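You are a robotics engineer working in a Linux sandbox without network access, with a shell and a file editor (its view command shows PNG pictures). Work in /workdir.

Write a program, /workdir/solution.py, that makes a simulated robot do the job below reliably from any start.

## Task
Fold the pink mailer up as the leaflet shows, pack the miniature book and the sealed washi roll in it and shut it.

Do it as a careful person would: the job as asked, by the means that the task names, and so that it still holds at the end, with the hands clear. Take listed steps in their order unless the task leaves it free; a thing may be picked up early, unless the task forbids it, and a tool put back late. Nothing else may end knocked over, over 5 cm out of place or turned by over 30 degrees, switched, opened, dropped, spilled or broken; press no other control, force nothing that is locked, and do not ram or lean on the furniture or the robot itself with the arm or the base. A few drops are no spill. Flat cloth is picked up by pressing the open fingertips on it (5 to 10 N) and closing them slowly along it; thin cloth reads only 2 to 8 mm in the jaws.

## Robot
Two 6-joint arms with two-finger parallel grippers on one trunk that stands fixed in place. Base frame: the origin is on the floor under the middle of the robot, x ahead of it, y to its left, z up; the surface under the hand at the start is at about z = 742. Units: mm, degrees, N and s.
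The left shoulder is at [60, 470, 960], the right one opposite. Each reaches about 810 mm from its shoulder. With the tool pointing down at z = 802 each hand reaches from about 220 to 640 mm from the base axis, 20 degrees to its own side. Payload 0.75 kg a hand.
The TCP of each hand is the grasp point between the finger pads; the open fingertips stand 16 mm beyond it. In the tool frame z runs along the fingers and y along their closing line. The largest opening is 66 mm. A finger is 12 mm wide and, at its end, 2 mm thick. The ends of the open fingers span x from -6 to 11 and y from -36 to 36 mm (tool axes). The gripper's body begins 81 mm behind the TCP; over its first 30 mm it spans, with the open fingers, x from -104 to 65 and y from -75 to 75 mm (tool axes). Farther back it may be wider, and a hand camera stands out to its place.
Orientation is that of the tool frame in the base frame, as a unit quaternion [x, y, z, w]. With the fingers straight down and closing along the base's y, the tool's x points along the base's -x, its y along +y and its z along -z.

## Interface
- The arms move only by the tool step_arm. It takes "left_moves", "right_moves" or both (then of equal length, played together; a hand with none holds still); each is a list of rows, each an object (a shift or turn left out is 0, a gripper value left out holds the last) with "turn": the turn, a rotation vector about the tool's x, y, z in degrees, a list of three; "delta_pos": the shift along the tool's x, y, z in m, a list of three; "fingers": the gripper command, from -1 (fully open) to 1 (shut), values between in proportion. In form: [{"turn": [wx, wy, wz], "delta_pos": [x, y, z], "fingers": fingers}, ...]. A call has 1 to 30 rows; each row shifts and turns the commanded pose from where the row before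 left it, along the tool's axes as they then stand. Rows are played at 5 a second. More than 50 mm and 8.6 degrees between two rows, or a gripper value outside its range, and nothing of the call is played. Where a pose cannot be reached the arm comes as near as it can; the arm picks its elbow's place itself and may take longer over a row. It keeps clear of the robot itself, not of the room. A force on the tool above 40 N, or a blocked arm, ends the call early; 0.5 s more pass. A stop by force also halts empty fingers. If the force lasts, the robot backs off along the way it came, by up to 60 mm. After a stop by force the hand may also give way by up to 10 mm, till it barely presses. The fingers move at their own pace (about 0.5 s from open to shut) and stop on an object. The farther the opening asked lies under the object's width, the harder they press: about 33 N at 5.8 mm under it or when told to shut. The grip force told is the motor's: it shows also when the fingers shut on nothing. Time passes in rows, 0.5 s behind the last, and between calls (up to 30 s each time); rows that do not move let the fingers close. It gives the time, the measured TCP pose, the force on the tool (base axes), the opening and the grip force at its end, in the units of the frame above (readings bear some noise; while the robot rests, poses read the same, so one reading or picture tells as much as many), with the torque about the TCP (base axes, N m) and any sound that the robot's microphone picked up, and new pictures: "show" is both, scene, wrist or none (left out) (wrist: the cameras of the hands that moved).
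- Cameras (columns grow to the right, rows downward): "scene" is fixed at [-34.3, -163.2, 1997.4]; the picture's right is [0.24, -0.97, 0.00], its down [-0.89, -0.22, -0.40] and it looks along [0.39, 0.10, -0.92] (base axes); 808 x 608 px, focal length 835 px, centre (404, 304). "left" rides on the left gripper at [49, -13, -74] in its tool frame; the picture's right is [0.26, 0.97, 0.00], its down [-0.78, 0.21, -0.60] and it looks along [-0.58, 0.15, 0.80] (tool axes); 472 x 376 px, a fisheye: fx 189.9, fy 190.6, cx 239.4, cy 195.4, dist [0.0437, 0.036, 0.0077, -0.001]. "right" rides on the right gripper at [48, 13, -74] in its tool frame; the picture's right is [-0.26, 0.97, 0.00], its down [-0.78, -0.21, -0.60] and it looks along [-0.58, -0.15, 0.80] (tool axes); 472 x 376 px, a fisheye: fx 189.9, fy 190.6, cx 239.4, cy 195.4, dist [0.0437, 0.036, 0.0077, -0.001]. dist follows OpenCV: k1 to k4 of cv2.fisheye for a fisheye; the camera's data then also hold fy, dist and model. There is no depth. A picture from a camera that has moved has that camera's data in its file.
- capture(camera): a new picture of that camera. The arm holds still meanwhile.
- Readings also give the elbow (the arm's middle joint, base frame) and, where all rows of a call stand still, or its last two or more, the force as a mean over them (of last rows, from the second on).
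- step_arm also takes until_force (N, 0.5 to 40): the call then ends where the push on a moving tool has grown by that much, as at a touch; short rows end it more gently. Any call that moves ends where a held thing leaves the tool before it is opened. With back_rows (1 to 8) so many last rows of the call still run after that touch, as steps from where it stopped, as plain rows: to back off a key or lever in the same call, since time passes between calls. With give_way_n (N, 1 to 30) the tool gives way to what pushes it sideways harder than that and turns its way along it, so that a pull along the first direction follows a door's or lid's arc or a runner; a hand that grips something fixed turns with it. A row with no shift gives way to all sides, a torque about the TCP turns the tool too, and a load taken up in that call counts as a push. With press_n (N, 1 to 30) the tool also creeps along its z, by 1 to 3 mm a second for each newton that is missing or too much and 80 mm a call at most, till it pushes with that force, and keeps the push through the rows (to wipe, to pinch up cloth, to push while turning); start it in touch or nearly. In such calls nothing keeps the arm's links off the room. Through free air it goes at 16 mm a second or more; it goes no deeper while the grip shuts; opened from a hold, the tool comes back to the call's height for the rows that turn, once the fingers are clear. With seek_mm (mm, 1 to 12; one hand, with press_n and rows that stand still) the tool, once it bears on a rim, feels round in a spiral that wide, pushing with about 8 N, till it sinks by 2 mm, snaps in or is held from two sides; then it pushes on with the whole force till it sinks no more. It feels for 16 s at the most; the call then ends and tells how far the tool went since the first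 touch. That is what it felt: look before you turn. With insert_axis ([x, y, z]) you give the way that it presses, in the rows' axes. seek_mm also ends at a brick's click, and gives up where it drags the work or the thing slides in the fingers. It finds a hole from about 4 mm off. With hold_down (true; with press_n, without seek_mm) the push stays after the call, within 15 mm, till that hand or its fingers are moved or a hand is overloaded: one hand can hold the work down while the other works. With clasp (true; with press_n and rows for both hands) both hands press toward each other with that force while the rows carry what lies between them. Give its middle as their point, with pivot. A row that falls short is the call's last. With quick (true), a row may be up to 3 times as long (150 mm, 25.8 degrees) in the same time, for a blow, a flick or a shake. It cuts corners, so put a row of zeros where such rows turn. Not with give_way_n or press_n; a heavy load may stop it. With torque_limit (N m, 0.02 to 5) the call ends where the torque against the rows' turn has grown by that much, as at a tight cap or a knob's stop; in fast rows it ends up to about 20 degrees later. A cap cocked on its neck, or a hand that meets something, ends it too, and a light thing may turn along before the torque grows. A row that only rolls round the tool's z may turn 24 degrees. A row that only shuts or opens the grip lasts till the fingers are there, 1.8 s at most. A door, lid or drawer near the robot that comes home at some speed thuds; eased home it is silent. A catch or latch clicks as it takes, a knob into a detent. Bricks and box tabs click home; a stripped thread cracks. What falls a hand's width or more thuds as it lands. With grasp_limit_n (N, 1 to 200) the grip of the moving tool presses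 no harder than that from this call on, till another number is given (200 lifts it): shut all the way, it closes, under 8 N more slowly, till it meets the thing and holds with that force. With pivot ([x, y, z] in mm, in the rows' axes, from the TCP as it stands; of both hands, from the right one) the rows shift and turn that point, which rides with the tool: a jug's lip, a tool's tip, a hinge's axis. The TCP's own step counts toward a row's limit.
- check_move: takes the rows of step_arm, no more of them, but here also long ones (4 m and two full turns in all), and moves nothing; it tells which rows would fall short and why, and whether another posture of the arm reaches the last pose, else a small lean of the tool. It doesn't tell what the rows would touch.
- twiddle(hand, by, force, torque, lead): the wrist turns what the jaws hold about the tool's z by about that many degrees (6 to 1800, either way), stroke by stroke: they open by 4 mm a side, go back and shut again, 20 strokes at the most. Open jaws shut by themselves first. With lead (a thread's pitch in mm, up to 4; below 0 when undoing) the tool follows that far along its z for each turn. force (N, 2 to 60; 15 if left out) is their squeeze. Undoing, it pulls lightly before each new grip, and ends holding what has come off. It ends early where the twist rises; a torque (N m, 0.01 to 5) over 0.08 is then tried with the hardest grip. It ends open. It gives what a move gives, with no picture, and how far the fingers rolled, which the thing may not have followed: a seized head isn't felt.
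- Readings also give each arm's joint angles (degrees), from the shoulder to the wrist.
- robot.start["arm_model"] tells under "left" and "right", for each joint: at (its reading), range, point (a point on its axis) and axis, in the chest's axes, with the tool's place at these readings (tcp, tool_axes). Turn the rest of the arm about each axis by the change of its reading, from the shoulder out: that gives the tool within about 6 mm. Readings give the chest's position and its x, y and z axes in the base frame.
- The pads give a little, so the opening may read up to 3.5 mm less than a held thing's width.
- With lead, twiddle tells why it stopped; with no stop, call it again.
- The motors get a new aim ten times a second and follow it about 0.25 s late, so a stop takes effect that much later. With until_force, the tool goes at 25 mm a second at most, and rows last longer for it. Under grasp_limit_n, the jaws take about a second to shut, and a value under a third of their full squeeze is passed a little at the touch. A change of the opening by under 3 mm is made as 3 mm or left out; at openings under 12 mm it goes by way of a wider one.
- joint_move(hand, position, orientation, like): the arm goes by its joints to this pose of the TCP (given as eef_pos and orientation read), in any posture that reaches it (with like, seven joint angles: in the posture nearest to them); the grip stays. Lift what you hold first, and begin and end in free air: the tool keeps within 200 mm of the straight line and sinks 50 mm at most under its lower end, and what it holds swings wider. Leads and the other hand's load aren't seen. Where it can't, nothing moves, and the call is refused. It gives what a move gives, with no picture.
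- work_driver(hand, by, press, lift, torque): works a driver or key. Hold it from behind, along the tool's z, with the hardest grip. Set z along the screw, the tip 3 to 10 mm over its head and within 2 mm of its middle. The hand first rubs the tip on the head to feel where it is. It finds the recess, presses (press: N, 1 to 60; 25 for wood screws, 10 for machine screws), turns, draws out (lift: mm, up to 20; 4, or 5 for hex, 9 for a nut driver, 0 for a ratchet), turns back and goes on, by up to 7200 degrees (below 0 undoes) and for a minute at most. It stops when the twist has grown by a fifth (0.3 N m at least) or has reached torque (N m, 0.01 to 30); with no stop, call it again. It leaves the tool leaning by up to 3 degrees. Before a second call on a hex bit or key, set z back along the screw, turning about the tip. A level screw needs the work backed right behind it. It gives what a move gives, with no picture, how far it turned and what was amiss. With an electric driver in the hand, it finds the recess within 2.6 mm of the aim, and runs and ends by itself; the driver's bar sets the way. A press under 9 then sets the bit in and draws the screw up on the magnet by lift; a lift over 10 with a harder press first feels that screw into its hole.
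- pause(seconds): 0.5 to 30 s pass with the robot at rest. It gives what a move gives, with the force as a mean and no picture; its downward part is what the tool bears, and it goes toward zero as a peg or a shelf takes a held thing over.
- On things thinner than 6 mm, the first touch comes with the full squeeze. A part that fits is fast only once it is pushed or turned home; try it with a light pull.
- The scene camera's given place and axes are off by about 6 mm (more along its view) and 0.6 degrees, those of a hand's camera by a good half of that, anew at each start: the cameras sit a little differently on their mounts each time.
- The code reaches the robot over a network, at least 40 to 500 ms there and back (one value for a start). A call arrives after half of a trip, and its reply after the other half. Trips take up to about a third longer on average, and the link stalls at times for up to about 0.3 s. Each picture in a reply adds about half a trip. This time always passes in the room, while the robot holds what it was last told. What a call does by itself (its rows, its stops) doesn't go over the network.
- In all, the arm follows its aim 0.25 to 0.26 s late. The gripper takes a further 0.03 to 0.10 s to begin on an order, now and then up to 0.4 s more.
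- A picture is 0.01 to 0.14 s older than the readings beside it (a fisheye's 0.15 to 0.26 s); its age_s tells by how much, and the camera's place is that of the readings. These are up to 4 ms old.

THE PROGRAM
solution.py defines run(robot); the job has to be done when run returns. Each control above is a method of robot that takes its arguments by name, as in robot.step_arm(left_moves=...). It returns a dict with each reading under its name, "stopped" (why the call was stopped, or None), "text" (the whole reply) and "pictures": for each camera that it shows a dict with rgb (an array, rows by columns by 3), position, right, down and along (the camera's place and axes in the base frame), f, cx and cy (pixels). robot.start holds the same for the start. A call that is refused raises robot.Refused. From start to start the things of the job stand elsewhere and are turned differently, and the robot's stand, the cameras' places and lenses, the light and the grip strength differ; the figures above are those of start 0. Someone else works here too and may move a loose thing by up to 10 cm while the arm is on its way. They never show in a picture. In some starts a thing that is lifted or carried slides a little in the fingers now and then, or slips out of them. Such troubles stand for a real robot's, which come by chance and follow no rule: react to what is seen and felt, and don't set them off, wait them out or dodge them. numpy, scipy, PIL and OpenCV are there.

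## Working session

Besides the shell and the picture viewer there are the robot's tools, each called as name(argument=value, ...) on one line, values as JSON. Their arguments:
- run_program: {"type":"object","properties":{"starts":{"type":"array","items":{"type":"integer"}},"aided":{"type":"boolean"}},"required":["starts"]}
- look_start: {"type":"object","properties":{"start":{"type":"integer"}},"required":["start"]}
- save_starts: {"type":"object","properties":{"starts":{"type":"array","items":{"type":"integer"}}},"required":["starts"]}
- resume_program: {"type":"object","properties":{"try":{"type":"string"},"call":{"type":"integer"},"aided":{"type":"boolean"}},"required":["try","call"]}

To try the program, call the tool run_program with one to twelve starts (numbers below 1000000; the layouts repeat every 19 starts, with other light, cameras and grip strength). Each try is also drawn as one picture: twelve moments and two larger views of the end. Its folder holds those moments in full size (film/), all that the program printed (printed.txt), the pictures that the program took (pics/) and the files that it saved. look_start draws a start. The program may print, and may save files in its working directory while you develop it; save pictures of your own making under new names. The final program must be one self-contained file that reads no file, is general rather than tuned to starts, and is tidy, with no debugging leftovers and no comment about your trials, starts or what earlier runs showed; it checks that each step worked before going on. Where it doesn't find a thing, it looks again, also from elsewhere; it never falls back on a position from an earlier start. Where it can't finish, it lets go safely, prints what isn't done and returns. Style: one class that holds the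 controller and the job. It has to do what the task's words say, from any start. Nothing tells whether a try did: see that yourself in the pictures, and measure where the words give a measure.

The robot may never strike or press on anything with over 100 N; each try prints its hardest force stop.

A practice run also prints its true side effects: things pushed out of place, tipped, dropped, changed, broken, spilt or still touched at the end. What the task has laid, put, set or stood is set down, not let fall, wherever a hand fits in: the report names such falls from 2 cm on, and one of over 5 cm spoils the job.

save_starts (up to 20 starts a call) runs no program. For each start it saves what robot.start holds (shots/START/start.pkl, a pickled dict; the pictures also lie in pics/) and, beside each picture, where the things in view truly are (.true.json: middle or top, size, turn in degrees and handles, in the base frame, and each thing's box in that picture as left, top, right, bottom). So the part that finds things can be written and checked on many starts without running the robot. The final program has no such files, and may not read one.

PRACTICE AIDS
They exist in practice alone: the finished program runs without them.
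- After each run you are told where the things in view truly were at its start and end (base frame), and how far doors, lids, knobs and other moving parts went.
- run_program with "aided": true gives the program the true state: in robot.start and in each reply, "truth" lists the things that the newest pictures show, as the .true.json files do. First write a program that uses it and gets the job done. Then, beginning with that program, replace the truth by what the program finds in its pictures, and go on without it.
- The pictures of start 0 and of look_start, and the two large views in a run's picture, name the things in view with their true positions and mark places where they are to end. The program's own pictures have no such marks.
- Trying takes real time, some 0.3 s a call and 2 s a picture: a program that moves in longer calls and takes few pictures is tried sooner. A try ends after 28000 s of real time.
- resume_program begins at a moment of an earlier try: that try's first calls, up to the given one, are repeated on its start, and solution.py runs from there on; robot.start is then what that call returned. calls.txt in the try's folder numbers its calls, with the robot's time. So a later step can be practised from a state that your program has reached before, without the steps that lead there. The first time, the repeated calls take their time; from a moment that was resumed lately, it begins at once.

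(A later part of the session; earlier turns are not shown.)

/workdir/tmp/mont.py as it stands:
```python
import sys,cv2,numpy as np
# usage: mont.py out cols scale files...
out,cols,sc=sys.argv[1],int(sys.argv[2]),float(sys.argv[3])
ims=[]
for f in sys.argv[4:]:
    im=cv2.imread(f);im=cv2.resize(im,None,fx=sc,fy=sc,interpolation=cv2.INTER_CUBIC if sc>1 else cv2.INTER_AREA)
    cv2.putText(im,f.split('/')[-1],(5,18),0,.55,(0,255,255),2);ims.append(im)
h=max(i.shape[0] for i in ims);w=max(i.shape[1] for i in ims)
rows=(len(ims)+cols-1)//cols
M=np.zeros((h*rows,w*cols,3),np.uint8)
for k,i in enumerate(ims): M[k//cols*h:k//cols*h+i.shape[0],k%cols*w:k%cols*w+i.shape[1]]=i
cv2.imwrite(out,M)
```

```bash
cd /workdir && cat dev/job.py && cat dev/harness.py && cat solution.py && cat dry.py
```

```text
from core import *
WORK = np.array([362.0, -100.0, 0.0])
OTHER = {'left': 'right', 'right': 'left'}
U, V = np.eye(3)[:2]
SHOW='wrist'
class Job(Core):
    def look(self, *names):
        for name in names:
            r = self.fit_blank(self.view(name), (16, 8, 4, 2))
        print('   look', r, self.state[:3], {n: round(self.state[k]) for n, k in SLOT.items() if k > 32 and abs(self.state[k]) > 2})

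    def note(self, label, hand, both=True):
        op = self.now[hand + '_opening']
        B = self.box()[:3, :3]
        t = ' '.join(f"{x['name'][12:].replace('left ','L').replace('right ','R').replace(' wall','').replace(' ','')}={x['now']:.0f}" for x in self.now.get('truth') or [] if abs(x.get('now', 0)) > 1.6 and OTHER[hand] not in x['name']) if self.now.get('pictures') else ''
        if t: t += ''.join(' @%.0f,%.0f,%.0f y%.0f t%.0f' % (*x['centre'], x['yaw'] + 90, x['tilt']) for x in self.now['truth'] if x['name'] == 'pink mailer')
        print(f'  ({self.robot.n})', label, *[self.tip(hand, TIP + [0, s * op / 2, 0]) for s in ((-1, 1) if op > 3 else (0,))][:2 if both else 1] if both else [min([self.tip(hand, TIP + [0, s * op / 2, 0]) for s in (-1, 1)], key=lambda p: -abs(p[0]))], *(['op', op] if both else []),
              'F', (B.T @ self.now[hand + '_ft_force']).round().astype(int), t, *[v for k, v in self.now.items() if 'sound' in k or 'hear' in k])

    def park(self, hand):
        self.move(speed=40, **{hand: leaning([-10, 230 * SIDE[hand], 130], 100 * SIDE[hand], 70, 80 * SIDE[hand] * -1, OPEN)})

    def slide(self, place):
        """Drag the blank to a place (x, y, yaw) with both open fingertips."""
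        hand = 'left' if self.state[1] > -50 else 'right'
        grip = leaning([0, 50 * SIDE[hand], CARD + 1.5], 90 * SIDE[hand], 70, 180, OPEN)
        self.move(**{hand: shifted(grip, UP * 70)})
        self.press(hand, grip, 12)
        target = spot(inverse(self.box()) @ self.box(place) @ grip[0], OPEN)
        self.move(speed=10, rest=1, **{hand: bearing(target, 12)})
        self.rise(hand, 80)
        self.state[:3] = place
        self.doubt(10, 4)
        self.look('left', 'right')

    def straddle(self, root, out, lean, camera, tilt, opening):
        """Pose with one fingertip on root and the other toward out, raised by tilt; the hand leans along the crease."""
        axis = np.cross(out, UP)
        pose = aim([0, 0, 0], -UP * cos(lean) - axis * sin(lean), axis * camera)
        pose = frame(origin=np.array(out) * opening / 2) @ pose
        return frame(turn(axis * tilt), np.array(root) + UP * (0.5 + 3.5 * abs(sin(lean)) + 1.5 * sin(tilt))) @ pose

    def lever(self, hand, edge, out, length, lean, camera, end=45, force=14, squeeze=8, entry=None):
        """Hold the card down behind a crease with one finger, take the panel's edge with the other and tilt the hand."""
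        out = np.array(out, float)
        chord = min(length + 8, OPEN)
        root = np.array([*edge, CARD]) - out * (chord + 2)
        entry = out * 7 if entry is None else np.array(entry)
        pose = lambda tilt, opening, shift=(0, 0, 0): frame(origin=shift) @ self.straddle(root, out, lean, camera, tilt, opening)
        self.travel(hand, spot(pose(-4, chord, entry + UP * 80), chord))
        self.move(**{hand: spot(pose(-4, chord, entry + UP * 25), chord)})
        self.move(speed=5, free=True, rest=1, **{hand: spot(pose(-4, chord, entry + UP * 8), chord)})
        self.move(speed=2, rest=1, **{hand: [spot(pose(-4, chord, shift + UP), chord) for shift in (entry, out * (entry @ out), out * 0)]})
        self.move(speed=2, rest=1, **{hand: [spot(pose(-1.7, chord), chord), spot(pose(-1.7, chord), chord, -UP * force)]})
        self.note('pressed', hand)
        self.jaws(hand, 0, squeeze, 8)
        self.note('shut', hand)
        held = self.now[hand + '_opening']
        self.move(speed=8, rest=1, show='wrist', **{hand: [spot(pose(t, held - t / 30), 0, -UP * force) for t in np.linspace(-1.7, end, 8)[1:]]})
        self.note('tilted', hand)
        self.opening[hand] = min(held + 2, OPEN)
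        self.move(speed=2, rest=3, **{hand: spot(pose(end, OPEN), OPEN, -UP * force)})
        self.move(show='wrist', rest=1, **{hand: [spot(pose(end, OPEN, UP * 3), OPEN), spot(pose(end - 10, OPEN, UP * 28), OPEN), spot(pose(0, OPEN, UP * 80 + out * 20), OPEN)]})
        self.note('off', hand)

    def yielding(self, hand, along, push):
        """How far (mm a newton) the fingertips give way along a direction under a push."""
        jacobian = self.forward(hand, self.plan[hand])[1][:3]
        axes = self.box()[:3, :3]
        return (axes @ along) @ (jacobian / STIFFNESS) @ np.degrees(jacobian).T @ (axes @ push) / 1000

    def sweep(self, hand, name, path, force=0.0, limit=16, grip=0.0, speed=6, also=0, most=30):
        """Lead a hand through (angle, waypoint) pairs round a panel's crease, adding the push that the crease takes."""
        for angle, waypoint in path:
            axes = self.panel(name, angle)[:3, :3]
            normal = axes[:, 2]
            push = normal - grip * axes[:, :2] @ PANELS[name][2]
            self.move(speed=speed, rest=1, show=SHOW, **{hand: spot(*waypoint[:2], push * max(force, 0) + also)})
            behind = (carry(waypoint[0], TIP) - self.tip(hand)) @ normal
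            self.state[SLOT[name]] = angle
            self.note(f'{angle:.0f} f{force:.1f} b{behind:.1f}', hand, False)
            give = self.yielding(hand, normal, push)
            if force + behind / give > most:
                break
            force = np.clip(force + behind / max(give, 0.8), 0, limit)
        return force

    def carry_off(self, hand, centre, yaw, to, to_yaw):
        grip = lambda c, a, z: spot(inverse(self.box()) @ aim([*c[:2], TABLE + z], -UP, [-sin(a), cos(a), 0]), OPEN)
        self.move(**{hand: [grip(centre, yaw, 80), grip(centre, yaw, 25)]})
        self.move(speed=6, rest=1, **{hand: grip(centre, yaw, 4)})
        self.jaws(hand, 0, 20, 6)
        self.move(speed=15, **{hand: [spot(w[0], 0) for w in (grip(centre, yaw, 50), grip(to, to_yaw, 50), grip(to, to_yaw, 10))]})
        self.move(speed=3, rest=1, **{hand: spot(grip(to, to_yaw, 3)[0], 0)})
        self.jaws(hand, OPEN, rows=3)
        self.rise(hand, 90)

    def hold_down(self, hand, waypoint, force):
        self.travel(hand, shifted(waypoint, UP * 75))
        self.press(hand, waypoint, force)

    def on_wall(self, wall, angle, radius, v, z=0.0):
        return carry(self.panel(wall, angle), [PANELS[wall][2][0] * (54 + radius), v, z])

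    def lift_wall(self, wall, end=100):
        """Slide a finger under the wall's right ear up to the wall's end, and lead that round the crease."""
        def scoop(angle, v, z=0.0):
            roll = min(angle, 86) if wall == 'back' else angle * 0.3
            slope, lean = np.interp(roll, [8, 28, 55, 75], [35, 29, 14, 5]), np.interp(roll, [8, 45], [0, 20 * (wall == 'back')])
            axes = self.panel(wall, roll)[:3, :3]
            back = axes @ [sin(lean) * cos(slope), -cos(lean) * cos(slope), sin(slope)]
            return finger(self.on_wall(wall, angle, 44, -v, z), back, axes[:, 2], OPEN, -axes[:, 0])

        start = scoop(0, 148, 1.5)
        self.travel('right', shifted(start, UP * 70))
        z = 2 + self.land('right', start)[0][2, 3] - start[0][2, 3]
        self.move(speed=5, right=[scoop(0, 148, z + 1.5), scoop(0, 105, z + 1), scoop(0, 95, z)])
        corner = scoop(0, 84, z)
        v = 84 - (self.feel('right', corner, V * 4)[0][1, 3] - corner[0][1, 3])
        self.note(f'corner {z:.1f} {v:.1f}', 'right')
        force = self.sweep('right', wall, [(a, scoop(a, v, z)) for a in np.linspace(0, end, 9)[1:]], 2, limit=8, also=V * 3)
        rest = 0.6 * (end - 15)
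        self.unwind('right', wall, [(a, scoop(a, v, z)) for a in np.linspace(end, rest, 4)[1:]], force * 0.5)
        clear = scoop(rest - 6, v, -3)
        self.move(speed=10, right=[clear, shifted(drawn_back(clear, 40), -V * 50)])
        self.doubt(3, 2, **{wall: (rest - 3, 6)})

    def unwind(self, hand, name, path, force):
        """Follow a panel as it springs back, with ever less push."""
        pushes = np.linspace(force, 0, len(path))
        self.move(speed=6, rest=1, **{hand: [spot(*way[:2], self.panel(name, a)[:3, 2] * push) for (a, way), push in zip(path, pushes)]})
        self.state[SLOT[name]] = path[-1][0]

    def crease_back_wall(self):
        def prod(angle, z=-1.5, radius=None):
            point = self.on_wall('back', angle, radius or np.interp(angle, [50, 105, 145], [88, 92, 56]), -65, z)
            return angle, leaning(point, np.interp(angle, [50, 90, 135], [-68, -54, -48]), np.interp(angle, [50, 90, 135, 170], [10, 20, 40, 55]), 185)

        start = prod(46, -10)[1]
        self.travel('right', shifted(start, -V * 100))
        self.move(speed=15, rest=1, free=True, right=start)
        force = self.sweep('right', 'back', [prod(a) for a in (60, 75, 90, 102, 114, 126)], 0.5, grip=0.3)
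        self.sweep('right', 'back', [prod(a) for a in (138, 148, 158, 166, 166)], force + 1, limit=13)
        self.unwind('right', 'back', [prod(a, radius=54) for a in (145, 130, 115, 100, 90)], 5)
        clear = prod(82, -6, 54)[1]
        self.move(speed=10, right=[clear, shifted(clear, -V * 110)])
        self.doubt(4, 2, back=(88, 5))

    def crease_front_wall(self):
        def prod(angle, off=0.0):
            edge = self.on_wall('front', angle, 58.5, 22)
            down = self.panel('front', max(angle, 70))[:3, 0]
            return angle, finger(edge + down * 7 - U * off, [-sin(np.interp(angle, [50, 110], [0, 20])), -sin(18), 1], U, 26, -V)

        start = prod(46, 8)[1]
        self.travel('right', shifted(start, UP * 70 - V * 190))
        self.move(right=shifted(start, UP * 50))
        self.move(speed=10, rest=1, free=True, right=start)
        self.sweep('right', 'front', [prod(a) for a in (60, 75, 90, 102, 114, 126, 138, 144, 148, 152, 156)], 0.5, limit=10, most=22)
        self.unwind('right', 'front', [prod(a) for a in (142, 130, 115, 100, 90)], 5)
        self.move(speed=10, show='wrist', right=[prod(80, 6)[1], shifted(prod(80, 6)[1], UP * 50)])
        self.move(right=shifted(self.here('right'), -V * 190))
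        self.note('off', 'right')
        self.doubt(4, 2, front=(88, 5))

    def fold_ear(self, hand, wall):
        """Lead one fingertip round an ear's crease, then pinch the ear against its wall so that it stays turned in."""
        name, side, out = f'{hand} {wall} ear', SIDE[hand], PANELS[wall][2][0]

        def jaws_at(inner, outer, v, z):
            slope = np.interp(z, [20, 34, 40], [40, 32, 25])
            back = np.array([0, side * cos(slope), sin(slope)])
            face = turn(back * side * (4 if wall == 'back' else 10)) @ U * out
            return finger([out * inner, side * v, z], back, face, max(outer - inner, 0), -UP)

        def prod(angle, off=2.0):
            point = carry(self.panel(name, angle), [out * (54 + np.interp(angle, [45, 70, 95], [20, 33, 39])), side * 126, CARD / 2 - off])
            return angle, jaws_at(out * point[0], 64, side * point[1], point[2])

        start = jaws_at(90, 64, 122, 20)
        self.travel(hand, shifted(start, V * side * 90 + UP * 40))
        self.move(speed=10, rest=1, free=True, **{hand: start})
        self.sweep(hand, name, [prod(a) for a in (0, 20, 38, 55, 72, 90, 106)], 0.5, limit=3)
        inward = -V * side * 2
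        self.move(speed=4, rest=1, show=SHOW, **{hand: spot(*jaws_at(30, 55, 71, 40)[:2], inward)})
        self.note('half', hand)
        self.move(speed=2, rest=3, show=SHOW, squeeze=20, **{hand: spot(*jaws_at(51, 51, 71, 40)[:2], inward)})
        self.note('pinched', hand)
        self.move(speed=4, rest=1, show=SHOW, **{hand: jaws_at(25, 56, 73, 40)})
        self.note('open', hand)
        self.move(speed=6, **{hand: jaws_at(25, 58, 98, 48)})
        self.move(show='wrist', **{hand: shifted(self.here(hand), V * side * 70 + UP * 40)})
        self.note('off', hand)
        self.doubt(2, 1, **{name: (88, 8)})

    def raise_wall(self, hand):
        """Raise a side wall by its inner panel, roll that over the ears and pinch it home."""
        side = SIDE[hand]
        inward = -V * side
        parts = [SLOT[f'{hand} {part}'] for part in ('outer', 'top', 'inner')]

        def inner(angles, reach, off):
            state = self.state.copy()
            state[parts] = angles
            return carry(self.panels(state)[hand + ' inner'], [-6, side * (154.1 + reach), CARD / 2 - off])

        def outside(point, opening, push=(0, 0, 0), past=0.0):
            away = side * point[1]
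            elevation, lean = np.interp(away, [40, 130], [85, 72]), np.interp(away, [70, 185], [0.1, -0.1])
            back = unit(UP * sin(elevation) - inward * cos(elevation) - U * lean)
            yaw = turn(-UP * np.interp(away, [50, 170], [0, 30 * (hand == 'right')]))
            return spot(*finger(point - back * past, back, yaw @ inward, opening, yaw @ U)[:2], push)

        def pushing(angles, force):
            return force * (inward * sin(sum(angles)) + UP * cos(sum(angles)))

        bent = self.state[parts[2]]
        edge = inner((0, 0, bent), 57, 1.3)
        low = outside(edge - inward * 10, 40, past=(edge[2] - 2) / sin(72))
        self.travel(hand, shifted(low, UP * 70))
        low = self.land(hand, low)
        depth = (edge[2] - carry(low[0], TIP + [0, 0, 0])[2] + 20 * cos(72) - 1.5) / sin(72)
        self.move(speed=3, rest=1, show=SHOW, **{hand: [outside(edge - inward * 10, 40, past=depth), outside(edge, 40, inward * 3, depth)]})
        self.note(f'low {depth:.1f}', hand)
        for angles in ((10, 0, bent), (22, 1, bent), (35, 5, bent + 1), (48, 11, bent + 3)):
            self.move(speed=6, rest=1, show=SHOW, **{hand: outside(inner(angles, 57, 1.3), 40, inward * 2.5 + UP, depth)})
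            self.note(str(np.round(angles)), hand)
        for angles, opening in (((60, 13, 45), 34), ((76, 13, 55), 30), ((89, 13, 65), 28), ((90, 12, 80), 28)):
            self.move(speed=6, rest=1, show=SHOW, **{hand: outside(inner(angles, 42, 2.5), opening, pushing(angles, 2))})
            self.note(str(np.round(angles)), hand)
        self.move(speed=8, **{hand: [outside(inner(angles, 42, 2.5), 34) for angles in ((75, 8, 60), (55, 4, 45), (40, 0, 35))]})
        self.move(speed=10, show=SHOW, **{hand: [shifted(self.here(hand), UP * 40)]})
        self.note('rest', hand)

    def roll_wall(self, hand):
        side = SIDE[hand]
        inward = -V * side
        parts = [SLOT[f'{hand} {part}'] for part in ('outer', 'top', 'inner')]

        def inner(angles, reach, off):
            state = self.state.copy()
            state[parts] = angles
            return carry(self.panels(state)[hand + ' inner'], [-6, side * (154.1 + reach), CARD / 2 - off])

        def pushing(angles, force):
            return force * (inward * sin(sum(angles)) + UP * cos(sum(angles)))

        def prod(angles, force, off=3.0):
            elevation = np.interp(sum(angles), [85, 150], [60, 90])
            back = unit(UP * sin(elevation) - inward * cos(elevation) - U * np.interp(angles[0], [45, 80], [0, 0.1]))
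            yaw = turn(-UP * np.interp(angles[0], [45, 80], [40 * (hand == 'right'), 0]))
            return spot(aim(inner(angles, 16, off), -back, yaw @ U), 0, pushing(angles, force))

        start = prod((44, 2, 40), 0, 14)
        self.travel(hand, shifted(start, UP * 55 - inward * 25))
        self.move(speed=10, rest=1, free=True, **{hand: start})
        for angles, force in (((60, 6, 45), 1), ((76, 8, 50), 2), ((89, 10, 52), 3), ((90, 11, 64), 4)):
            self.move(speed=5, rest=1, show=SHOW, **{hand: prod(angles, force)})
            self.note(str(np.round(angles)), hand)
        down = unit(UP - U * 0.1)
        middle = side * carry(self.here(hand)[0], TIP)[1]
        self.jaws(hand, 54, rows=4)
        self.note('open', hand)
        for outer, opening, z in ((middle + 27, 54, 66), (middle + 27, 54, 52), (90, 38, 38), (89.5, 22, 28)):
            self.move(speed=4, rest=1, show=SHOW, **{hand: spot(aim([-6, side * (outer - opening / 2), z], -down, U), opening, inward - UP)})
            self.note(f'z{z}', hand)
        self.move(speed=2, rest=4, squeeze=200, show=SHOW, **{hand: spot(aim([-6, side * 84.5, 20], -down, U), 0)})
        self.note('pinched', hand)
        self.doubt(3, 2, **{f'{hand} {part}': (90, 3) for part in ('outer', 'top', 'inner', 'front ear', 'back ear')})
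import pickle,os,glob,numpy as np
np.set_printoptions(precision=1,suppress=True,linewidth=200)
class Wrap:
    def __init__(s,r,n=0): s.r=r;s.start=r.start;s.Refused=r.Refused;s.n=n;s.truth={}
    def __getattr__(s,k):
        f=getattr(s.r,k)
        def g(**a):
            s.n+=1;o=f(**a)
            for l in o.get('text','').split('\n'):
                if any(w in l for w in('click','sound','heard','thud')): print(f'  <{s.n}>',l[:200])
            for t in o.get('truth',None) or []: s.truth[t['name']]=dict(t,n=s.n)
            return o
        return g
def mark(j,name):
    r=j.robot;j.now=r.pause(seconds=.5)
    d={k:v for k,v in j.__dict__.items() if k not in('robot','now')}
    key=f"{j.now['clock']}_{j.now['left_eef_pos']}_{j.now['right_eef_pos']}".replace(' ','')
    os.makedirs('/workdir/marks',exist_ok=True)
    pickle.dump((name,r.n,d),open(f'/workdir/marks/{key}.pkl','wb'));print('MARK',name,'call',r.n)
def begin(cls,robot):
    s=robot.start
    if s['clock']==0: return cls(Wrap(robot)),None
    def dist(f):
        c,l,r=map(eval,os.path.basename(f)[:-4].split('_'))
        return abs(c-s['clock'])*3+np.linalg.norm(np.r_[l,r]-np.r_[s['left_eef_pos'],s['right_eef_pos']])
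    f=min(glob.glob('/workdir/marks/*.pkl'),key=dist)
    name,n,d=pickle.load(open(f,'rb'));print('RESUME',name,round(dist(f),1))
    j=cls.__new__(cls);j.__dict__.update(d);j.robot=Wrap(robot,n);j.now=s
    return j,name
def truth(j,label='',cam='scene'):
    if cam: j.robot.capture(camera=cam)
    t={k:v for k,v in j.robot.truth.items() if v['n']>=j.robot.n-(0 if cam else 1)}
    ab=lambda n:n.replace('pink mailer ','').replace('left ','L').replace('right ','R').replace(' wall','').replace(' ','')
    m=t.get('pink mailer',{})
    print(f'[{j.robot.n}]',label,m.get('centre'),m.get('yaw'),m.get('tilt'),' '.join(f"{ab(k)}={v['now']:.0f}" for k,v in sorted(t.items()) if 'now' in v and abs(v['now'])>.6))
def st(j,label=''):
    B=j.box()[:3,:3]
    print(f'  ({j.robot.n})',label,*[f"{h[0]} {j.tip(h)} F{B.T@j.now[h+'_ft_force']}" for h in('left','right')],[l for l in j.now['text'].split('\n') if 'sound' in l or 'heard' in l] or '')
LOG=[]
def log(j,tag=''):
    LOG.append(dict(tag=tag,now={k:v for k,v in j.now.items() if k not in('pictures','truth')},cmd=dict(j.command),goal=dict(j.goal),plan=dict(j.plan),drift=dict(j.drift),lag=dict(j.lag),state=j.state))
    pickle.dump((j.chain,LOG),open('log.pkl','wb'))
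from core import *
from scipy.spatial import cKDTree
def _box(x,y,z,s=10):
    g=[np.linspace(a,b,max(2,int((b-a)/s)+1)) for a,b in(x,y,z)]
    P=np.stack(np.meshgrid(*g,indexing='ij'),-1);m=np.ones(P.shape[:3],bool);m[1:-1,1:-1,1:-1]=0
    return P[m]
BODY=np.vstack([_box((-35,33),(-75,75),(-105,-70)),_box((33,62),(-22,22),(-95,-72)),_box((-108,-35),(-23,23),(-150,-85)),_box((-35,35),(-35,35),(-230,-105))])
def fingers(op):
    P=[]
    for d in (0,3,7,12,18,25,32,39,46,56,66,76):
        w=min(2.7+.42*d,28);t=min(1.5+.52*d,28);c=2.5*max(0,1-d/80)
        for x in np.linspace(-w,w,max(2,int(w/3)+1)):
            for y in (0,t/2,t):
                for sg in(1,-1): P.append((c+x,sg*(y+op/2),16-d))
    return np.array(P)
def cloud(X,op): return carry(X,np.vstack([BODY,fingers(op)]))
def clearance(j):
    c={h:cloud(j.goal[h],j.opening[h]) for h in HANDS}
    return cKDTree(c['left']).query(c['right'])[0].min(),[carry(j.goal[h],BODY)[:,2].min()-TABLE for h in HANDS]
class Fake:
    """kinematic stand-in for dry runs"""
    class Refused(Exception): pass
    def __init__(s,j): s.j=j;s.n=0;s.truth={};s.t=0;s.start=None
    def reply(s):
        j=s.j;o={'stopped':None,'text':'','clock':s.t,'pictures':{}}
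        for h in HANDS:
            X=j.forward(h,j.plan[h])[0];z=min(carry(j.goal[h],TIP+[0,y*j.opening[h]/2,0])[2] for y in(-1,1))-TABLE
            o.update({h+'_eef_pos':X[:3,3].tolist(),h+'_orientation':Rotation.from_matrix(X[:3,:3]).as_quat().tolist(),h+'_joint angles':np.insert(j.plan[h],2,0).tolist(),h+'_ft_force':[0,0,max(0,2-z)*3],h+'_opening':j.opening[h] or 58,h+'_torque':[0,0,0],h+'_grip_force':0})
        return o
    def step_arm(s,**a):
        s.n+=1
        for h in HANDS:
            for r in a.get(h+'_moves',[]):
                if np.linalg.norm(r.get('delta_pos',[0]))>.05 or np.linalg.norm(r.get('turn',[0]))>8.6: print('ROW TOO LONG')
        s.t+=.5+.2*max(len(a.get(h+'_moves',[])) for h in HANDS);return s.reply()
    def capture(s,**a): s.n+=1;return s.reply()
    def pause(s,**a): s.n+=1;return s.reply()
SD={}
def card_gap(j,P):
    if not SD:
        for n,p in PANELS.items():
            im=np.ones((800,800),np.uint8);cv2.fillPoly(im,[np.round(np.array(p[3])[:,::-1]+400).astype(np.int32)],0)
            SD[n]=cv2.distanceTransform(im,cv2.DIST_L2,5)
    P=carry(inverse(j.box()),P);o=[]
    for n,X in j.panels().items():
        Q=carry(inverse(X),P);i=np.clip(Q[:,:2]+400,0,799).astype(int)
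        o.append((np.hypot(SD[n][i[:,0],i[:,1]],Q[:,2]-CARD/2).min()-CARD/2,n))
    return min(o)
def audit(j):
    if len(j.goal)<2: return
    d,low=clearance(j);P=np.vstack([cloud(j.goal[h],j.opening[h]) for h in HANDS]);k=P[P[:,2]<860,0].min(initial=999)
    q=[j.solve(h,j.goal[h],j.plan[h]+j.offsets(h))[0] for h in HANDS]
    r=[np.linalg.norm((j.forward(h,a)[2][4]-j.chain[h]['points'][1])) for h,a in zip(HANDS,q)]
    v=np.r_[d,low,k,610-np.array(r),[abs(a[4]) for a in q],[175-abs(a[5]) for a in q]]
    for h in HANDS:
        g=card_gap(j,carry(j.goal[h],BODY))
        if g[0]<8: j.robot.cards[j.robot.n,h]=min(j.robot.cards.get((j.robot.n,h),g),g)
    A=j.robot.worst;A[j.robot.n]=np.minimum(A.get(j.robot.n,v),v)
def report(j):
    print('call hands lowL lowR xmin reachL reachR j5L j5R j6L j6R')
    for n,v in j.robot.worst.items():
        if (v<[10,9,9,180,15,15,12,12,8,8]).any(): print(n+1,v.round().astype(int))
    print('CARD',' '.join(f'{n+1}{h[0]}:{g[1]}={g[0]:.0f}' for (n,h),g in j.robot.cards.items()))
def dry(cls,name):
    f=max((f for f in glob.glob('/workdir/marks/*.pkl') if pickle.load(open(f,'rb'))[0]==name),key=os.path.getmtime)
    j=cls.__new__(cls);_,n,d=pickle.load(open(f,'rb'));j.__dict__.update(d);j.robot=Fake(j);j.robot.n=n;j.robot.worst={};j.robot.cards={};j.now=j.robot.reply();j.learn_lag=lambda h:None
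    j.audit=lambda:audit(j);j.view=lambda *a:None;j.fit_blank=lambda *a:None
    return j
import sys; sys.path.insert(0,'/workdir/dev')
from job import *
from harness import *
def run(robot):
    j,at=begin(Job,robot)
    h='right';side=-1;inward=V;far='left'
    def jaws(away,z,op,twist,lean,tilt=0,push=(0,0,0)):
        back=unit(UP-U*np.tan(np.radians(lean))-inward*np.tan(np.radians(tilt)))
        along=unit(U-back*back[0]);square=unit(inward-back*(back@inward)-along*(along@inward))
        face=square*cos(twist)+along*sin(twist)
        return spot(*finger([-face[0]*op/2,side*away,z],back,face,op,along*cos(twist)-square*sin(twist))[:2],push)
    def corner(o,twist,off=0,f=0):
        return jaws(88+59.2*cos(o)+1.3+5.5*sin(twist)+off,1.3+59.2*sin(o)-8,62,twist,27,np.interp(o,[45,90],[8,0]),f*(inward*sin(o)+UP*cos(o)))
    if at=='topped':
        j.move(right=shifted(j.here(h),-inward*50));j.travel(h,shifted(corner(42,88,12),UP*40-inward*70))
        j.move(speed=8,rest=1,free=True,right=corner(42,88,12))
        mark(j,'over');at='over'
    if at=='over':
        for o,t,f in((55,85,1),(72,78,2),(90,68,3)):
            j.move(speed=5,rest=1,show='wrist',right=corner(o,t,0,f));j.note(f'{o}',h)
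        for a in((92.5,52,50,40,24),(89.5,50,44,0,15),(89.5,36,36,0,10),(89.5,28,24,0,8)):
            j.move(speed=5,rest=1,show='wrist',right=jaws(*a,0,inward*2));j.note(f'{a}',h)
        for op in(13,9,5):
            j.move(speed=2,rest=3,squeeze=200,show='wrist',right=jaws(85+op/2 if op<9 else 89.5,28,op,0,8));j.note(f'op{op}',h)
        mark(j,'pinch')
        j.move(speed=2,rest=3,show='wrist',right=spot(j.here(h)[0],36));j.note('open',h)
import sys;sys.path.insert(0,'/workdir/dev')
import harness,solution
solution.mark=solution.st=solution.truth=solution.log=lambda *a,**k:None
J=[]
def b(cls,robot): J.append(harness.dry(cls,sys.argv[1]));return J[0],sys.argv[1]
solution.begin=b
try: solution.run(None)
except RuntimeError as e: print('call',J[0].robot.n+1,e)
harness.report(J[0]);print('dry',J[0].robot.n,'calls',round(J[0].robot.t),'s')
```

```bash
cd /workdir && ls runs | tail -8 && ls runs/049_start10 runs/049_start10/pics | head -60 && cat runs/049_start10/printed.txt && ls tmp | head -100
```

```text
042_start10
043_start10
044_start10
045_start10
046_start10
047_start10
048_start10
049_start10
runs/049_start10:
calls.txt
film
film.png
pics
printed.txt
solution.py

runs/049_start10/pics:
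306_right.json
306_right.png
307_right.json
307_right.png
308_right.json
308_right.png
309_right.json
309_right.png
310_right.json
310_right.png
311_right.json
311_right.png
313_right.json
313_right.png
315_right.json
315_right.png
316_right.json
316_right.png
317_right.json
317_right.png
320_right.json
320_right.png
321_right.json
321_right.png
323_right.json
323_right.png
RESUME topped 0.1
MARK over call 250
  (251) 55 [  29.1 -128.    71.1] [ -26.2 -130.6   42.4] op 62.4 F [ -6 -10   8] Rwalltop=56 Rinner=42 Router=56 Rfrontear=89 Rbackear=89 front=85 back=86 @363,-71,743 y3 t0
  (252) 72 [ 28.  -96.7  78.6] [ -25.9 -108.    49.8] op 62.2 F [-2 -4  2] Rwalltop=52 Rinner=42 Router=80 Rfrontear=89 Rbackear=89 front=85 back=86 @363,-71,743 y3 t0
  (253) 90 [ 26.3 -72.6  76.8] [-25.7 -96.9  50.9] op 63.0 F [ -4 -11   4] Rwalltop=52 Rinner=42 Router=91 Rfrontear=102 Rbackear=105 front=85 back=86 @363,-71,743 y3 t0
  (254) (92.5, 52, 50, 40, 24) [ 12.8 -54.6  62. ] [-17.4 -93.9  49.1] op 51.2 F [-5 -9  3] Rwalltop=57 Rinner=43 Router=91 Rfrontear=103 Rbackear=107 front=85 back=86 @364,-71,743 y4 t0
  (255) (89.5, 50, 44, 0, 15) [ -1.1 -44.9  48.2] [ -1.4 -88.8  48.4] op 43.9 F [-3 -6  2] Rinner=50 Rwalltop=66 Router=91 Rfrontear=99 Rbackear=102 front=85 back=86 @364,-70,743 y4 t0
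  (256) (89.5, 36, 36, 0, 10) [  2.  -54.3  37.7] [  1.8 -88.9  37.8] op 34.6 F [-3 -7  3] Rwalltop=76 Rinner=60 Router=91 Rfrontear=97 Rbackear=99 front=85 back=86 @364,-70,743 y4 t0
STOPPED stopped in row 3 (right hand): the held thing left the tool; the commanded pose is now the measured one
  (259) (89.5, 28, 24, 0, 8) [  2.4 -65.9  30.3] [  2.3 -89.2  30.3] op 23.3 F [ 3 -2 -1] Rinner=70 Rwalltop=87 Router=90 Rfrontear=90 Rbackear=90 front=85 back=86 @365,-70,743 y4 t0
  (260) op13 [  3.  -73.5  34.2] [  3.1 -88.6  34. ] op 15.1 F [ 3  3 -5] Rinner=89 Rwalltop=80 Router=89 Rfrontear=89 Rbackear=89 front=85 back=86 @365,-70,745 y4 t1
STOPPED stopped in row 3 (right hand): the held thing left the tool; the commanded pose is now the measured one
STOPPED stopped in row 1 (right hand): the held thing left the tool; the commanded pose is now the measured one
  (264) op9 [  3.5 -77.8  33.5] [  3.5 -88.1  33.5] op 10.3 F [-1 -2  4] Rwalltop=69 Rinner=108 Router=90 Rfrontear=90 Rbackear=90 front=85 back=86 @365,-69,743 y4 t0
  (265) op5 [  3.6 -79.5  33.4] [  3.6 -87.9  33.3] op 8.4 F [ 0 -1  8] Rwalltop=69 Rinner=111 Router=90 Rfrontear=90 Rbackear=90 front=85 back=86 @365,-69,743 y4 t0
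MARK pinch call 266
  (267) open [  1.  -63.5  33.4] [  0.9 -99.2  33. ] op 35.7 F [-1  0  2] Rwalltop=66 Rinner=85 Router=87 Rfrontear=89 Rbackear=89 front=85 back=85 @365,-69,743 y4 t0
a.png
all1.png
all2.png
an1.py
an10.py
an11.py
an12.py
an2.py
an3.py
an4.py
an5.py
an6.py
an7.py
an8.py
an9.py
avg.npy
avg.png
blank.png
cal6.pkl
d1.py
d10.py
d11.py
d12.py
d13.py
d14.py
d15.py
d16.py
d17.py
d2.py
d3.py
d4.py
d5.py
d6.py
d7.py
d8.py
d9.py
exp_front.py
geo.py
lay.py
leaf.png
mont.py
occ_open.npy
occ_shut.npy
rect.py
res3.pkl
views9.pkl
```

View /workdir/start0/pics/000_scene.png

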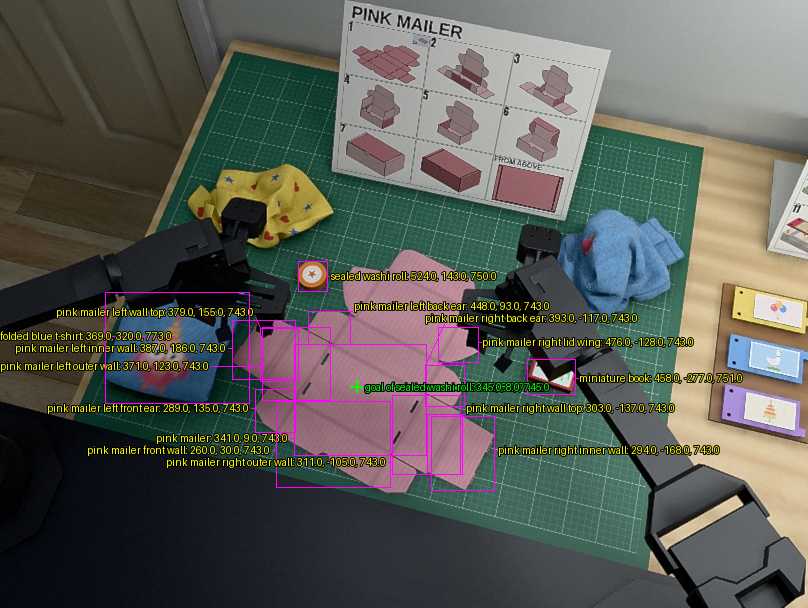

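```bash
cd /workdir && python3 tmp/mont.py tmp/a.png 2 2 runs/049_start10/pics/315_right.png runs/049_start10/pics/317_right.png runs/049_start10/pics/321_right.png runs/049_start10/pics/323_right.png; cat tmp/rect.py; ls runs/049_start10/film; cat runs/049_start10/calls.txt | tail -25
```

```text
import json,numpy as np,pickle,cv2
S=3.0
U0,V0=290,230
def rect(i):
    th={}
    for c in ['scene','left','right']:
        for t in json.load(open(f'shots/{i}/pics/000_{c}.true.json'))['things']: th[t['name']]=t
    m=th['pink mailer'];yaw=np.radians(m['yaw']+90)
    u=np.array([np.cos(yaw),np.sin(yaw),0]);v=np.array([-u[1],u[0],0])
    p=pickle.load(open(f'shots/{i}/start.pkl','rb'))['pictures']['scene']
    H,W=int(420*S),int(460*S)
    r,c=np.mgrid[:H,:W]
    P=np.array(m['centre'])+[0,0,1.5]+(U0-r/S)[...,None]*u+(V0-c/S)[...,None]*v-p['position']
    z=P@p['along']
    x=P@p['right']/z*p['f']+p['cx']-.5;y=P@p['down']/z*p['f']+p['cy']-.5
    return cv2.remap(p['rgb'],x.astype('f4'),y.astype('f4'),cv2.INTER_CUBIC)
ims=[rect(i) for i in [6,7,15,9,8,5,12]]
def mask(im):
    f=im.astype('f4');return cv2.GaussianBlur(np.clip((f[...,0]-f[...,1])/(f.sum(2)+20)*12+.6,0,1),(0,0),3)
ref=mask(ims[0]);out=[];Hs=[]
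for im in ims:
    w=np.eye(3,dtype='f4')
    _,w=cv2.findTransformECC(cv2.GaussianBlur(ref,(0,0),12),cv2.GaussianBlur(mask(im),(0,0),12),w,cv2.MOTION_HOMOGRAPHY)
    _,w=cv2.findTransformECC(ref,mask(im),w,cv2.MOTION_HOMOGRAPHY)
    Hs.append(w)
Hm=np.mean(Hs,0)
for im,w in zip(ims,Hs):
    out.append(cv2.warpPerspective(im,w@np.linalg.inv(Hm),im.shape[1::-1],flags=cv2.WARP_INVERSE_MAP|cv2.INTER_CUBIC))
avg=np.mean(out,0).astype('u1')
np.save('tmp/avg.npy',avg)
o=avg[...,::-1].copy()
for k in range(-120,290,20):
    y=int((U0-k)*S);cv2.line(o,(0,y),(12,y),(255,255,255));cv2.putText(o,str(k),(14,y+4),0,.4,(255,255,255))
for k in range(-220,230,20):
    x=int((V0-k)*S);cv2.line(o,(x,0),(x,12),(255,255,255));cv2.putText(o,str(k),(x-10,24),0,.4,(255,255,255))
cv2.imwrite('tmp/avg.png',o)
f=avg.astype('f4');g=(f[...,0]-f[...,1])
thr=(np.median(g[g>15])+np.median(g[g<-15]))/2
cs,_=cv2.findContours((g>thr).astype('u1'),cv2.RETR_LIST,cv2.CHAIN_APPROX_NONE)
for c in sorted(cs,key=cv2.contourArea)[::-1][:6]:
    a=cv2.approxPolyDP(c,2.0,True)[:,0]
    print([(round(U0-y/S,1),round(V0-x/S,1)) for x,y in a.tolist()])
00_496s.png
01_496s.png
02_496s.png
03_523s.png
04_523s.png
05_523s.png
06_523s.png
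07_523s.png
08_523s.png
09_540s.png
10_540s.png
11_540s.png
243 490.4 s pause
244 494.3 s step_arm
245 496.0 s step_arm
246 497.2 s pause
247 498.3 s step_arm
248 503.8 s step_arm
249 507.1 s step_arm
250 508.3 s pause
251 510.3 s step_arm
252 512.3 s step_arm
253 514.2 s step_arm
254 517.4 s step_arm
255 521.3 s step_arm
256 522.8 s step_arm
257 524.5 s step_arm
258 526.0 s step_arm
259 527.1 s step_arm
260 529.0 s step_arm
261 530.5 s step_arm
262 531.3 s step_arm
263 532.7 s step_arm
264 535.3 s step_arm
265 537.0 s step_arm
266 538.3 s pause
267 539.9 s step_arm
```

View /workdir/tmp/a.png

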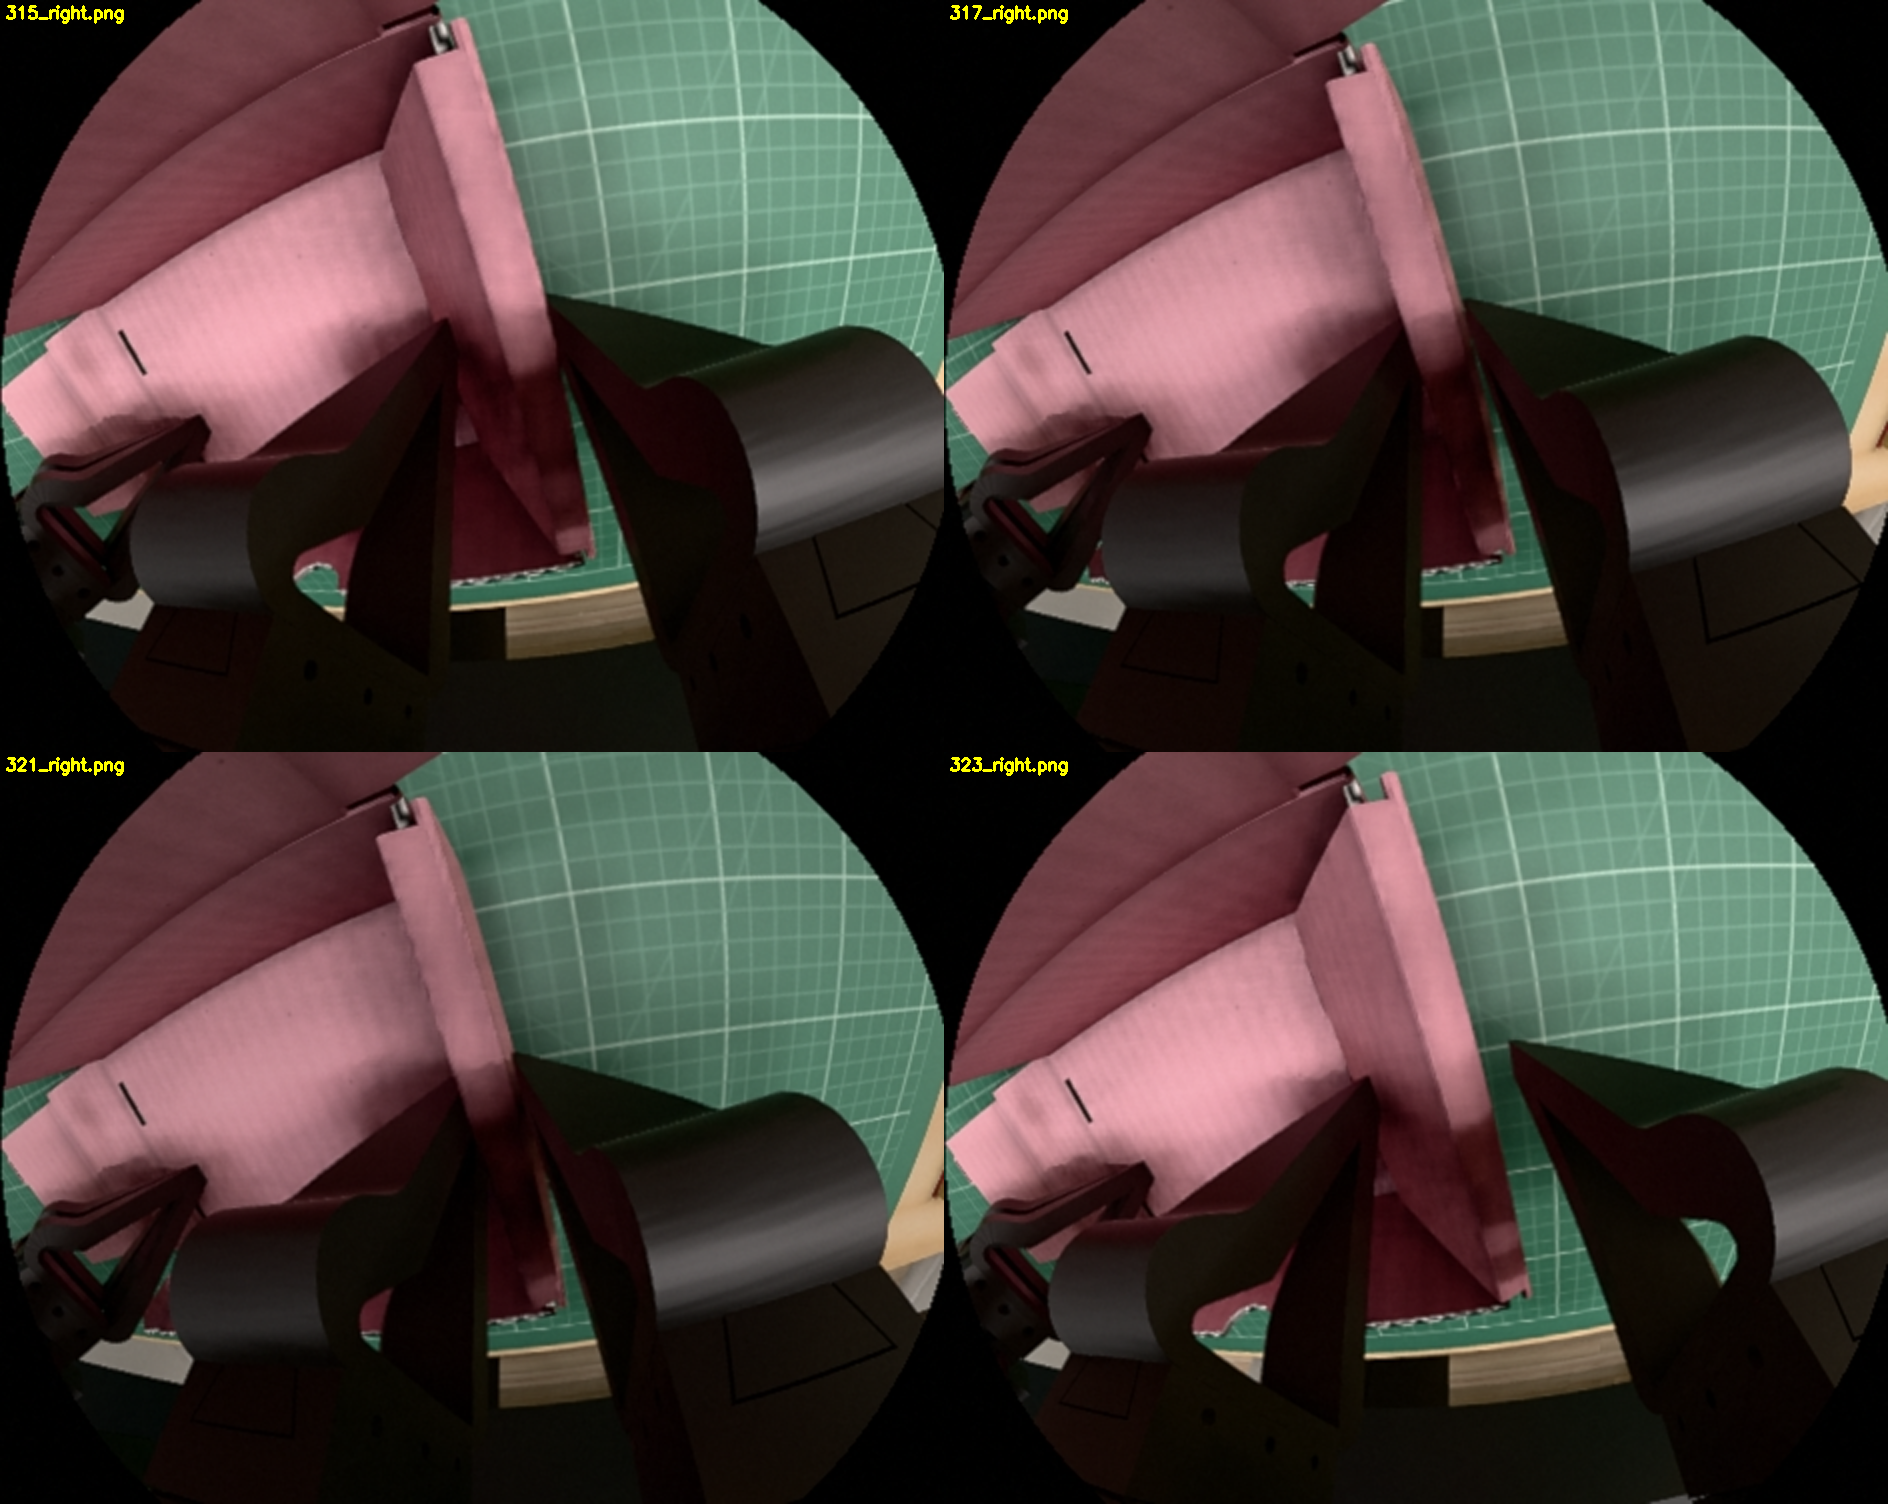

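```bash
cd /workdir && python3 - <<'E'
import json
th={}
for c in ['scene','left','right']:
    d=json.load(open(f'shots/10/pics/000_{c}.true.json'))
    for t in d['things']: th[t['name']]=t
print({k:v for k,v in d.items() if k!='things'})
for k,t in th.items():
    if any(w in k for w in ('right inner','right wall top','right outer','right front ear')) or k=='pink mailer' or 'lid' in k or 'tuck' in k: print({a:b for a,b in t.items() if a!='box'})
E
cat runs/046_start10/printed.txt; cat runs/046_start10/solution.py | sed -n 4,60p
```

```text
{'time_s': 0.0}
{'name': 'pink mailer', 'centre': [316.0, 61.0, 743.0], 'size': [176.0, 108.0, 3.0], 'yaw': -92.0, 'tilt': 0, 'foot_top_z': [742.0, 745.0]}
{'name': 'pink mailer left lid wing', 'centre': [485.0, 154.0, 743.0], 'handles': [[497.0, 175.0, 743.0]], 'moves': 'turns', 'axis': [1.0, -0.03, 0.0], 'pivot': [482.0, 133.0, 743.0], 'now': 0.0, 'shut_open': [90.0, 0.0]}
{'name': 'pink mailer right wall top', 'centre': [311.0, -90.0, 743.0], 'moves': 'turns', 'axis': [-1.0, 0.03, 0.0], 'pivot': [312.0, -86.0, 743.0], 'now': 0.0, 'shut_open': [90.0, 0.0]}
{'name': 'pink mailer right inner wall', 'centre': [310.0, -122.0, 743.0], 'handles': [[310.0, -143.0, 743.0]], 'moves': 'turns', 'axis': [-1.0, 0.03, 0.0], 'pivot': [311.0, -93.0, 743.0], 'now': 0.0, 'shut_open': [90.0, 0.0]}
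{'name': 'pink mailer right outer wall', 'centre': [312.0, -57.0, 743.0], 'moves': 'turns', 'axis': [-1.0, 0.03, 0.0], 'pivot': [313.0, -27.0, 743.0], 'now': -0.0, 'shut_open': [90.0, 0.0]}
RESUME low 0.3
  (236) (60, 3, 40) [  25.5 -121.6   63.2] op 0.0 F [ 1 -1 -4] Rinner=38 Router=61 Rbackear=93 front=85 Rfrontear=93 back=86 @363,-71,743 y3 t0
  (237) (76, 6, 42) [  22.8 -101.7   69.8] op 0.0 F [ 0 -1 -3] Rinner=38 Router=79 Rbackear=93 Rfrontear=93 front=85 back=86 @363,-71,743 y3 t0
  (238) (90, 10, 45) [ 23.8 -83.4  71.3] op 0.0 F [-6 -9  7] Rwalltop=10 Rinner=44 Rbackear=104 Router=91 Rfrontear=100 front=85 back=86 @364,-71,743 y3 t0
  (239) (90, 35, 50) [ 21.5 -72.4  67. ] op 0.0 F [-1 -6 11] Rwalltop=37 Rinner=61 Rbackear=114 Router=91 Rfrontear=106 front=85 back=86 @364,-71,743 y3 t0
  (240) (90, 75, 45) [ 21.7 -69.6  61.5] op 0.0 F [ 2 -1 16] Rwalltop=92 Rbackear=94 Rinner=38 Router=91 Rfrontear=95 front=85 back=86 @364,-71,743 y3 t0
  (241) (90, 92, 40) [ 21.9 -69.6  61.4] op 0.0 F [ 2 -2 23] Rwalltop=92 Rbackear=94 Rinner=38 Router=91 Rfrontear=95 front=85 back=86 @364,-71,743 y3 t0
MARK peak call 243
[-0.8  0.8  0.5  0.1 -0.1 -0.4]
[-0.7  0.7 -0.5  0.2 -0.  -0. ]
  (248) sweep [-13.  -53.2  29.9] F [-3  7  2] front=85 back=86 Lfrontear=-14 @364,-71,743 y3 t0
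[249]  [364.0, -71.0, 743.0] -87.0 0 back=86 front=85 Lfrontear=-14 Rbackear=90 Rfrontear=90 Rinner=42 Rlidwing=1 Router=88 Rwalltop=94
['stopped', 'text', 'clock', "left joints allow a turn about the tool's z of", 'chest position', 'chest axes', 'truth', 'pictures']
  (250) sweep [-12.  -64.5  23.3] F [-4  8  2] front=85 back=86 Lfrontear=-14 @364,-71,744 y3 t0
[251]  [364.0, -71.0, 744.0] -87.0 0 back=86 front=85 Lbackear=-19 Rbackear=90 Rfrontear=90 Rinner=60 Rlidwing=1 Router=89 Rwalltop=95
['stopped', 'text', 'clock', "left joints allow a turn about the tool's z of", 'chest position', 'chest axes', 'truth', 'pictures']
  (252) sweep [ -0.2 -69.   20.3] F [-5 16  6] front=85 back=86 Lbackear=-19 @363,-71,744 y4 t0
[253]  [363.0, -71.0, 744.0] -86.0 0 back=86 front=85 Lbackear=-19 Rbackear=90 Rfrontear=90 Rinner=67 Rlidwing=1 Router=89 Rwalltop=95
['stopped', 'text', 'clock', "left joints allow a turn about the tool's z of", 'chest position', 'chest axes', 'truth', 'pictures']
  (254) sweep [  2.1 -73.2  20.7] F [-6 18  7] front=85 back=85 Lbackear=-19 @363,-75,743 y5 t0
[255]  [363.0, -75.0, 743.0] -85.0 0 back=85 front=85 Lbackear=-19 lid=-1 Rbackear=89 Rfrontear=89 Rinner=67 Rlidwing=1 Router=89 Rwalltop=95
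['stopped', 'text', 'clock', "left joints allow a turn about the tool's z of", 'chest position', 'chest axes', 'truth', 'pictures']
  (256) sweep [  2.8 -75.2  22.4] F [-5 21  6] front=85 back=85 Lbackear=-19 @363,-77,743 y6 t0
[257]  [363.0, -77.0, 743.0] -84.0 0 back=85 front=85 Lbackear=-19 lid=-1 Rbackear=89 Rfrontear=89 Rinner=67 Rlidwing=1 Router=89 Rwalltop=95
['stopped', 'text', 'clock', "left joints allow a turn about the tool's z of", 'chest position', 'chest axes', 'truth', 'pictures']
[259]  [363.0, -77.0, 743.0] -84.0 0 back=85 front=85 Lfrontear=-14 lid=-1 Rbackear=90 Rfrontear=89 Rinner=67 Rlidwing=1 Router=89 Rwalltop=95
MARK swept call 260
def run(robot):
    j,at=begin(Job,robot)
    h='right';side=-1;inward=V;far='left'
    parts=[SLOT[f'{h} {p}'] for p in('outer','top','inner')]
    def inner(angles,reach,off,u):
        state=j.state.copy();state[parts]=angles
        return carry(j.panels(state)[h+' inner'],[u,side*(154.1+reach),CARD/2-off])
    def prod(angles,H=0,D=0,off=3):
        a=(*angles[:2],min(angles[2],180-angles[0]-angles[1]))
        return spot(*leaning(inner(a,5,off,24),90*side,27,-90*side)[:2],inward*H-UP*D)
    if at=='low':
        hold=j.here(far)
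        j.move(speed=8,rest=1,free=True,right=prod((44,0,40),off=14))
        for a,H,D in(((60,3,40),1,0),((76,6,42),2,1),((90,10,45),4,3),((90,35,50),8,12),((90,75,45),8,20),((90,92,40),7,23)):
            j.move(speed=5,rest=1,show='wrist',right=prod(a,H,D),left=spot(*hold[:2],-UP*18-inward*max(0,H-D/4-3)));j.note(f'{a}',h)
        j.move(speed=5,rest=1,right=prod((90,92,40),4,20))
        mark(j,'peak');at='peak'
    if at=='peak':
        def sweep(i,off=2,f=0): return spot(*leaning(inner((90,90,i),42,off,-11),-90*side,50,-90*side)[:2],-inward*f)
        j.rise(far,45)
        j.move(speed=12,free=True,rest=1,left=sweep(34,24));print(gap(j.true_pose(far),j.goal[far]))
        j.move(speed=12,free=True,rest=1,left=sweep(34,14));print(gap(j.true_pose(far),j.goal[far]))
        for i,f in((50,1),(70,2),(84,2),(90,3),(92,6)):
            j.move(speed=4,rest=1,show='wrist',left=sweep(i,2,f));j.note('sweep','left',False);truth(j)
            print([k for k in j.now if k[:5] not in('left_','right')])
        j.move(speed=4,rest=1,left=sweep(70,10));truth(j)
        mark(j,'swept')
```

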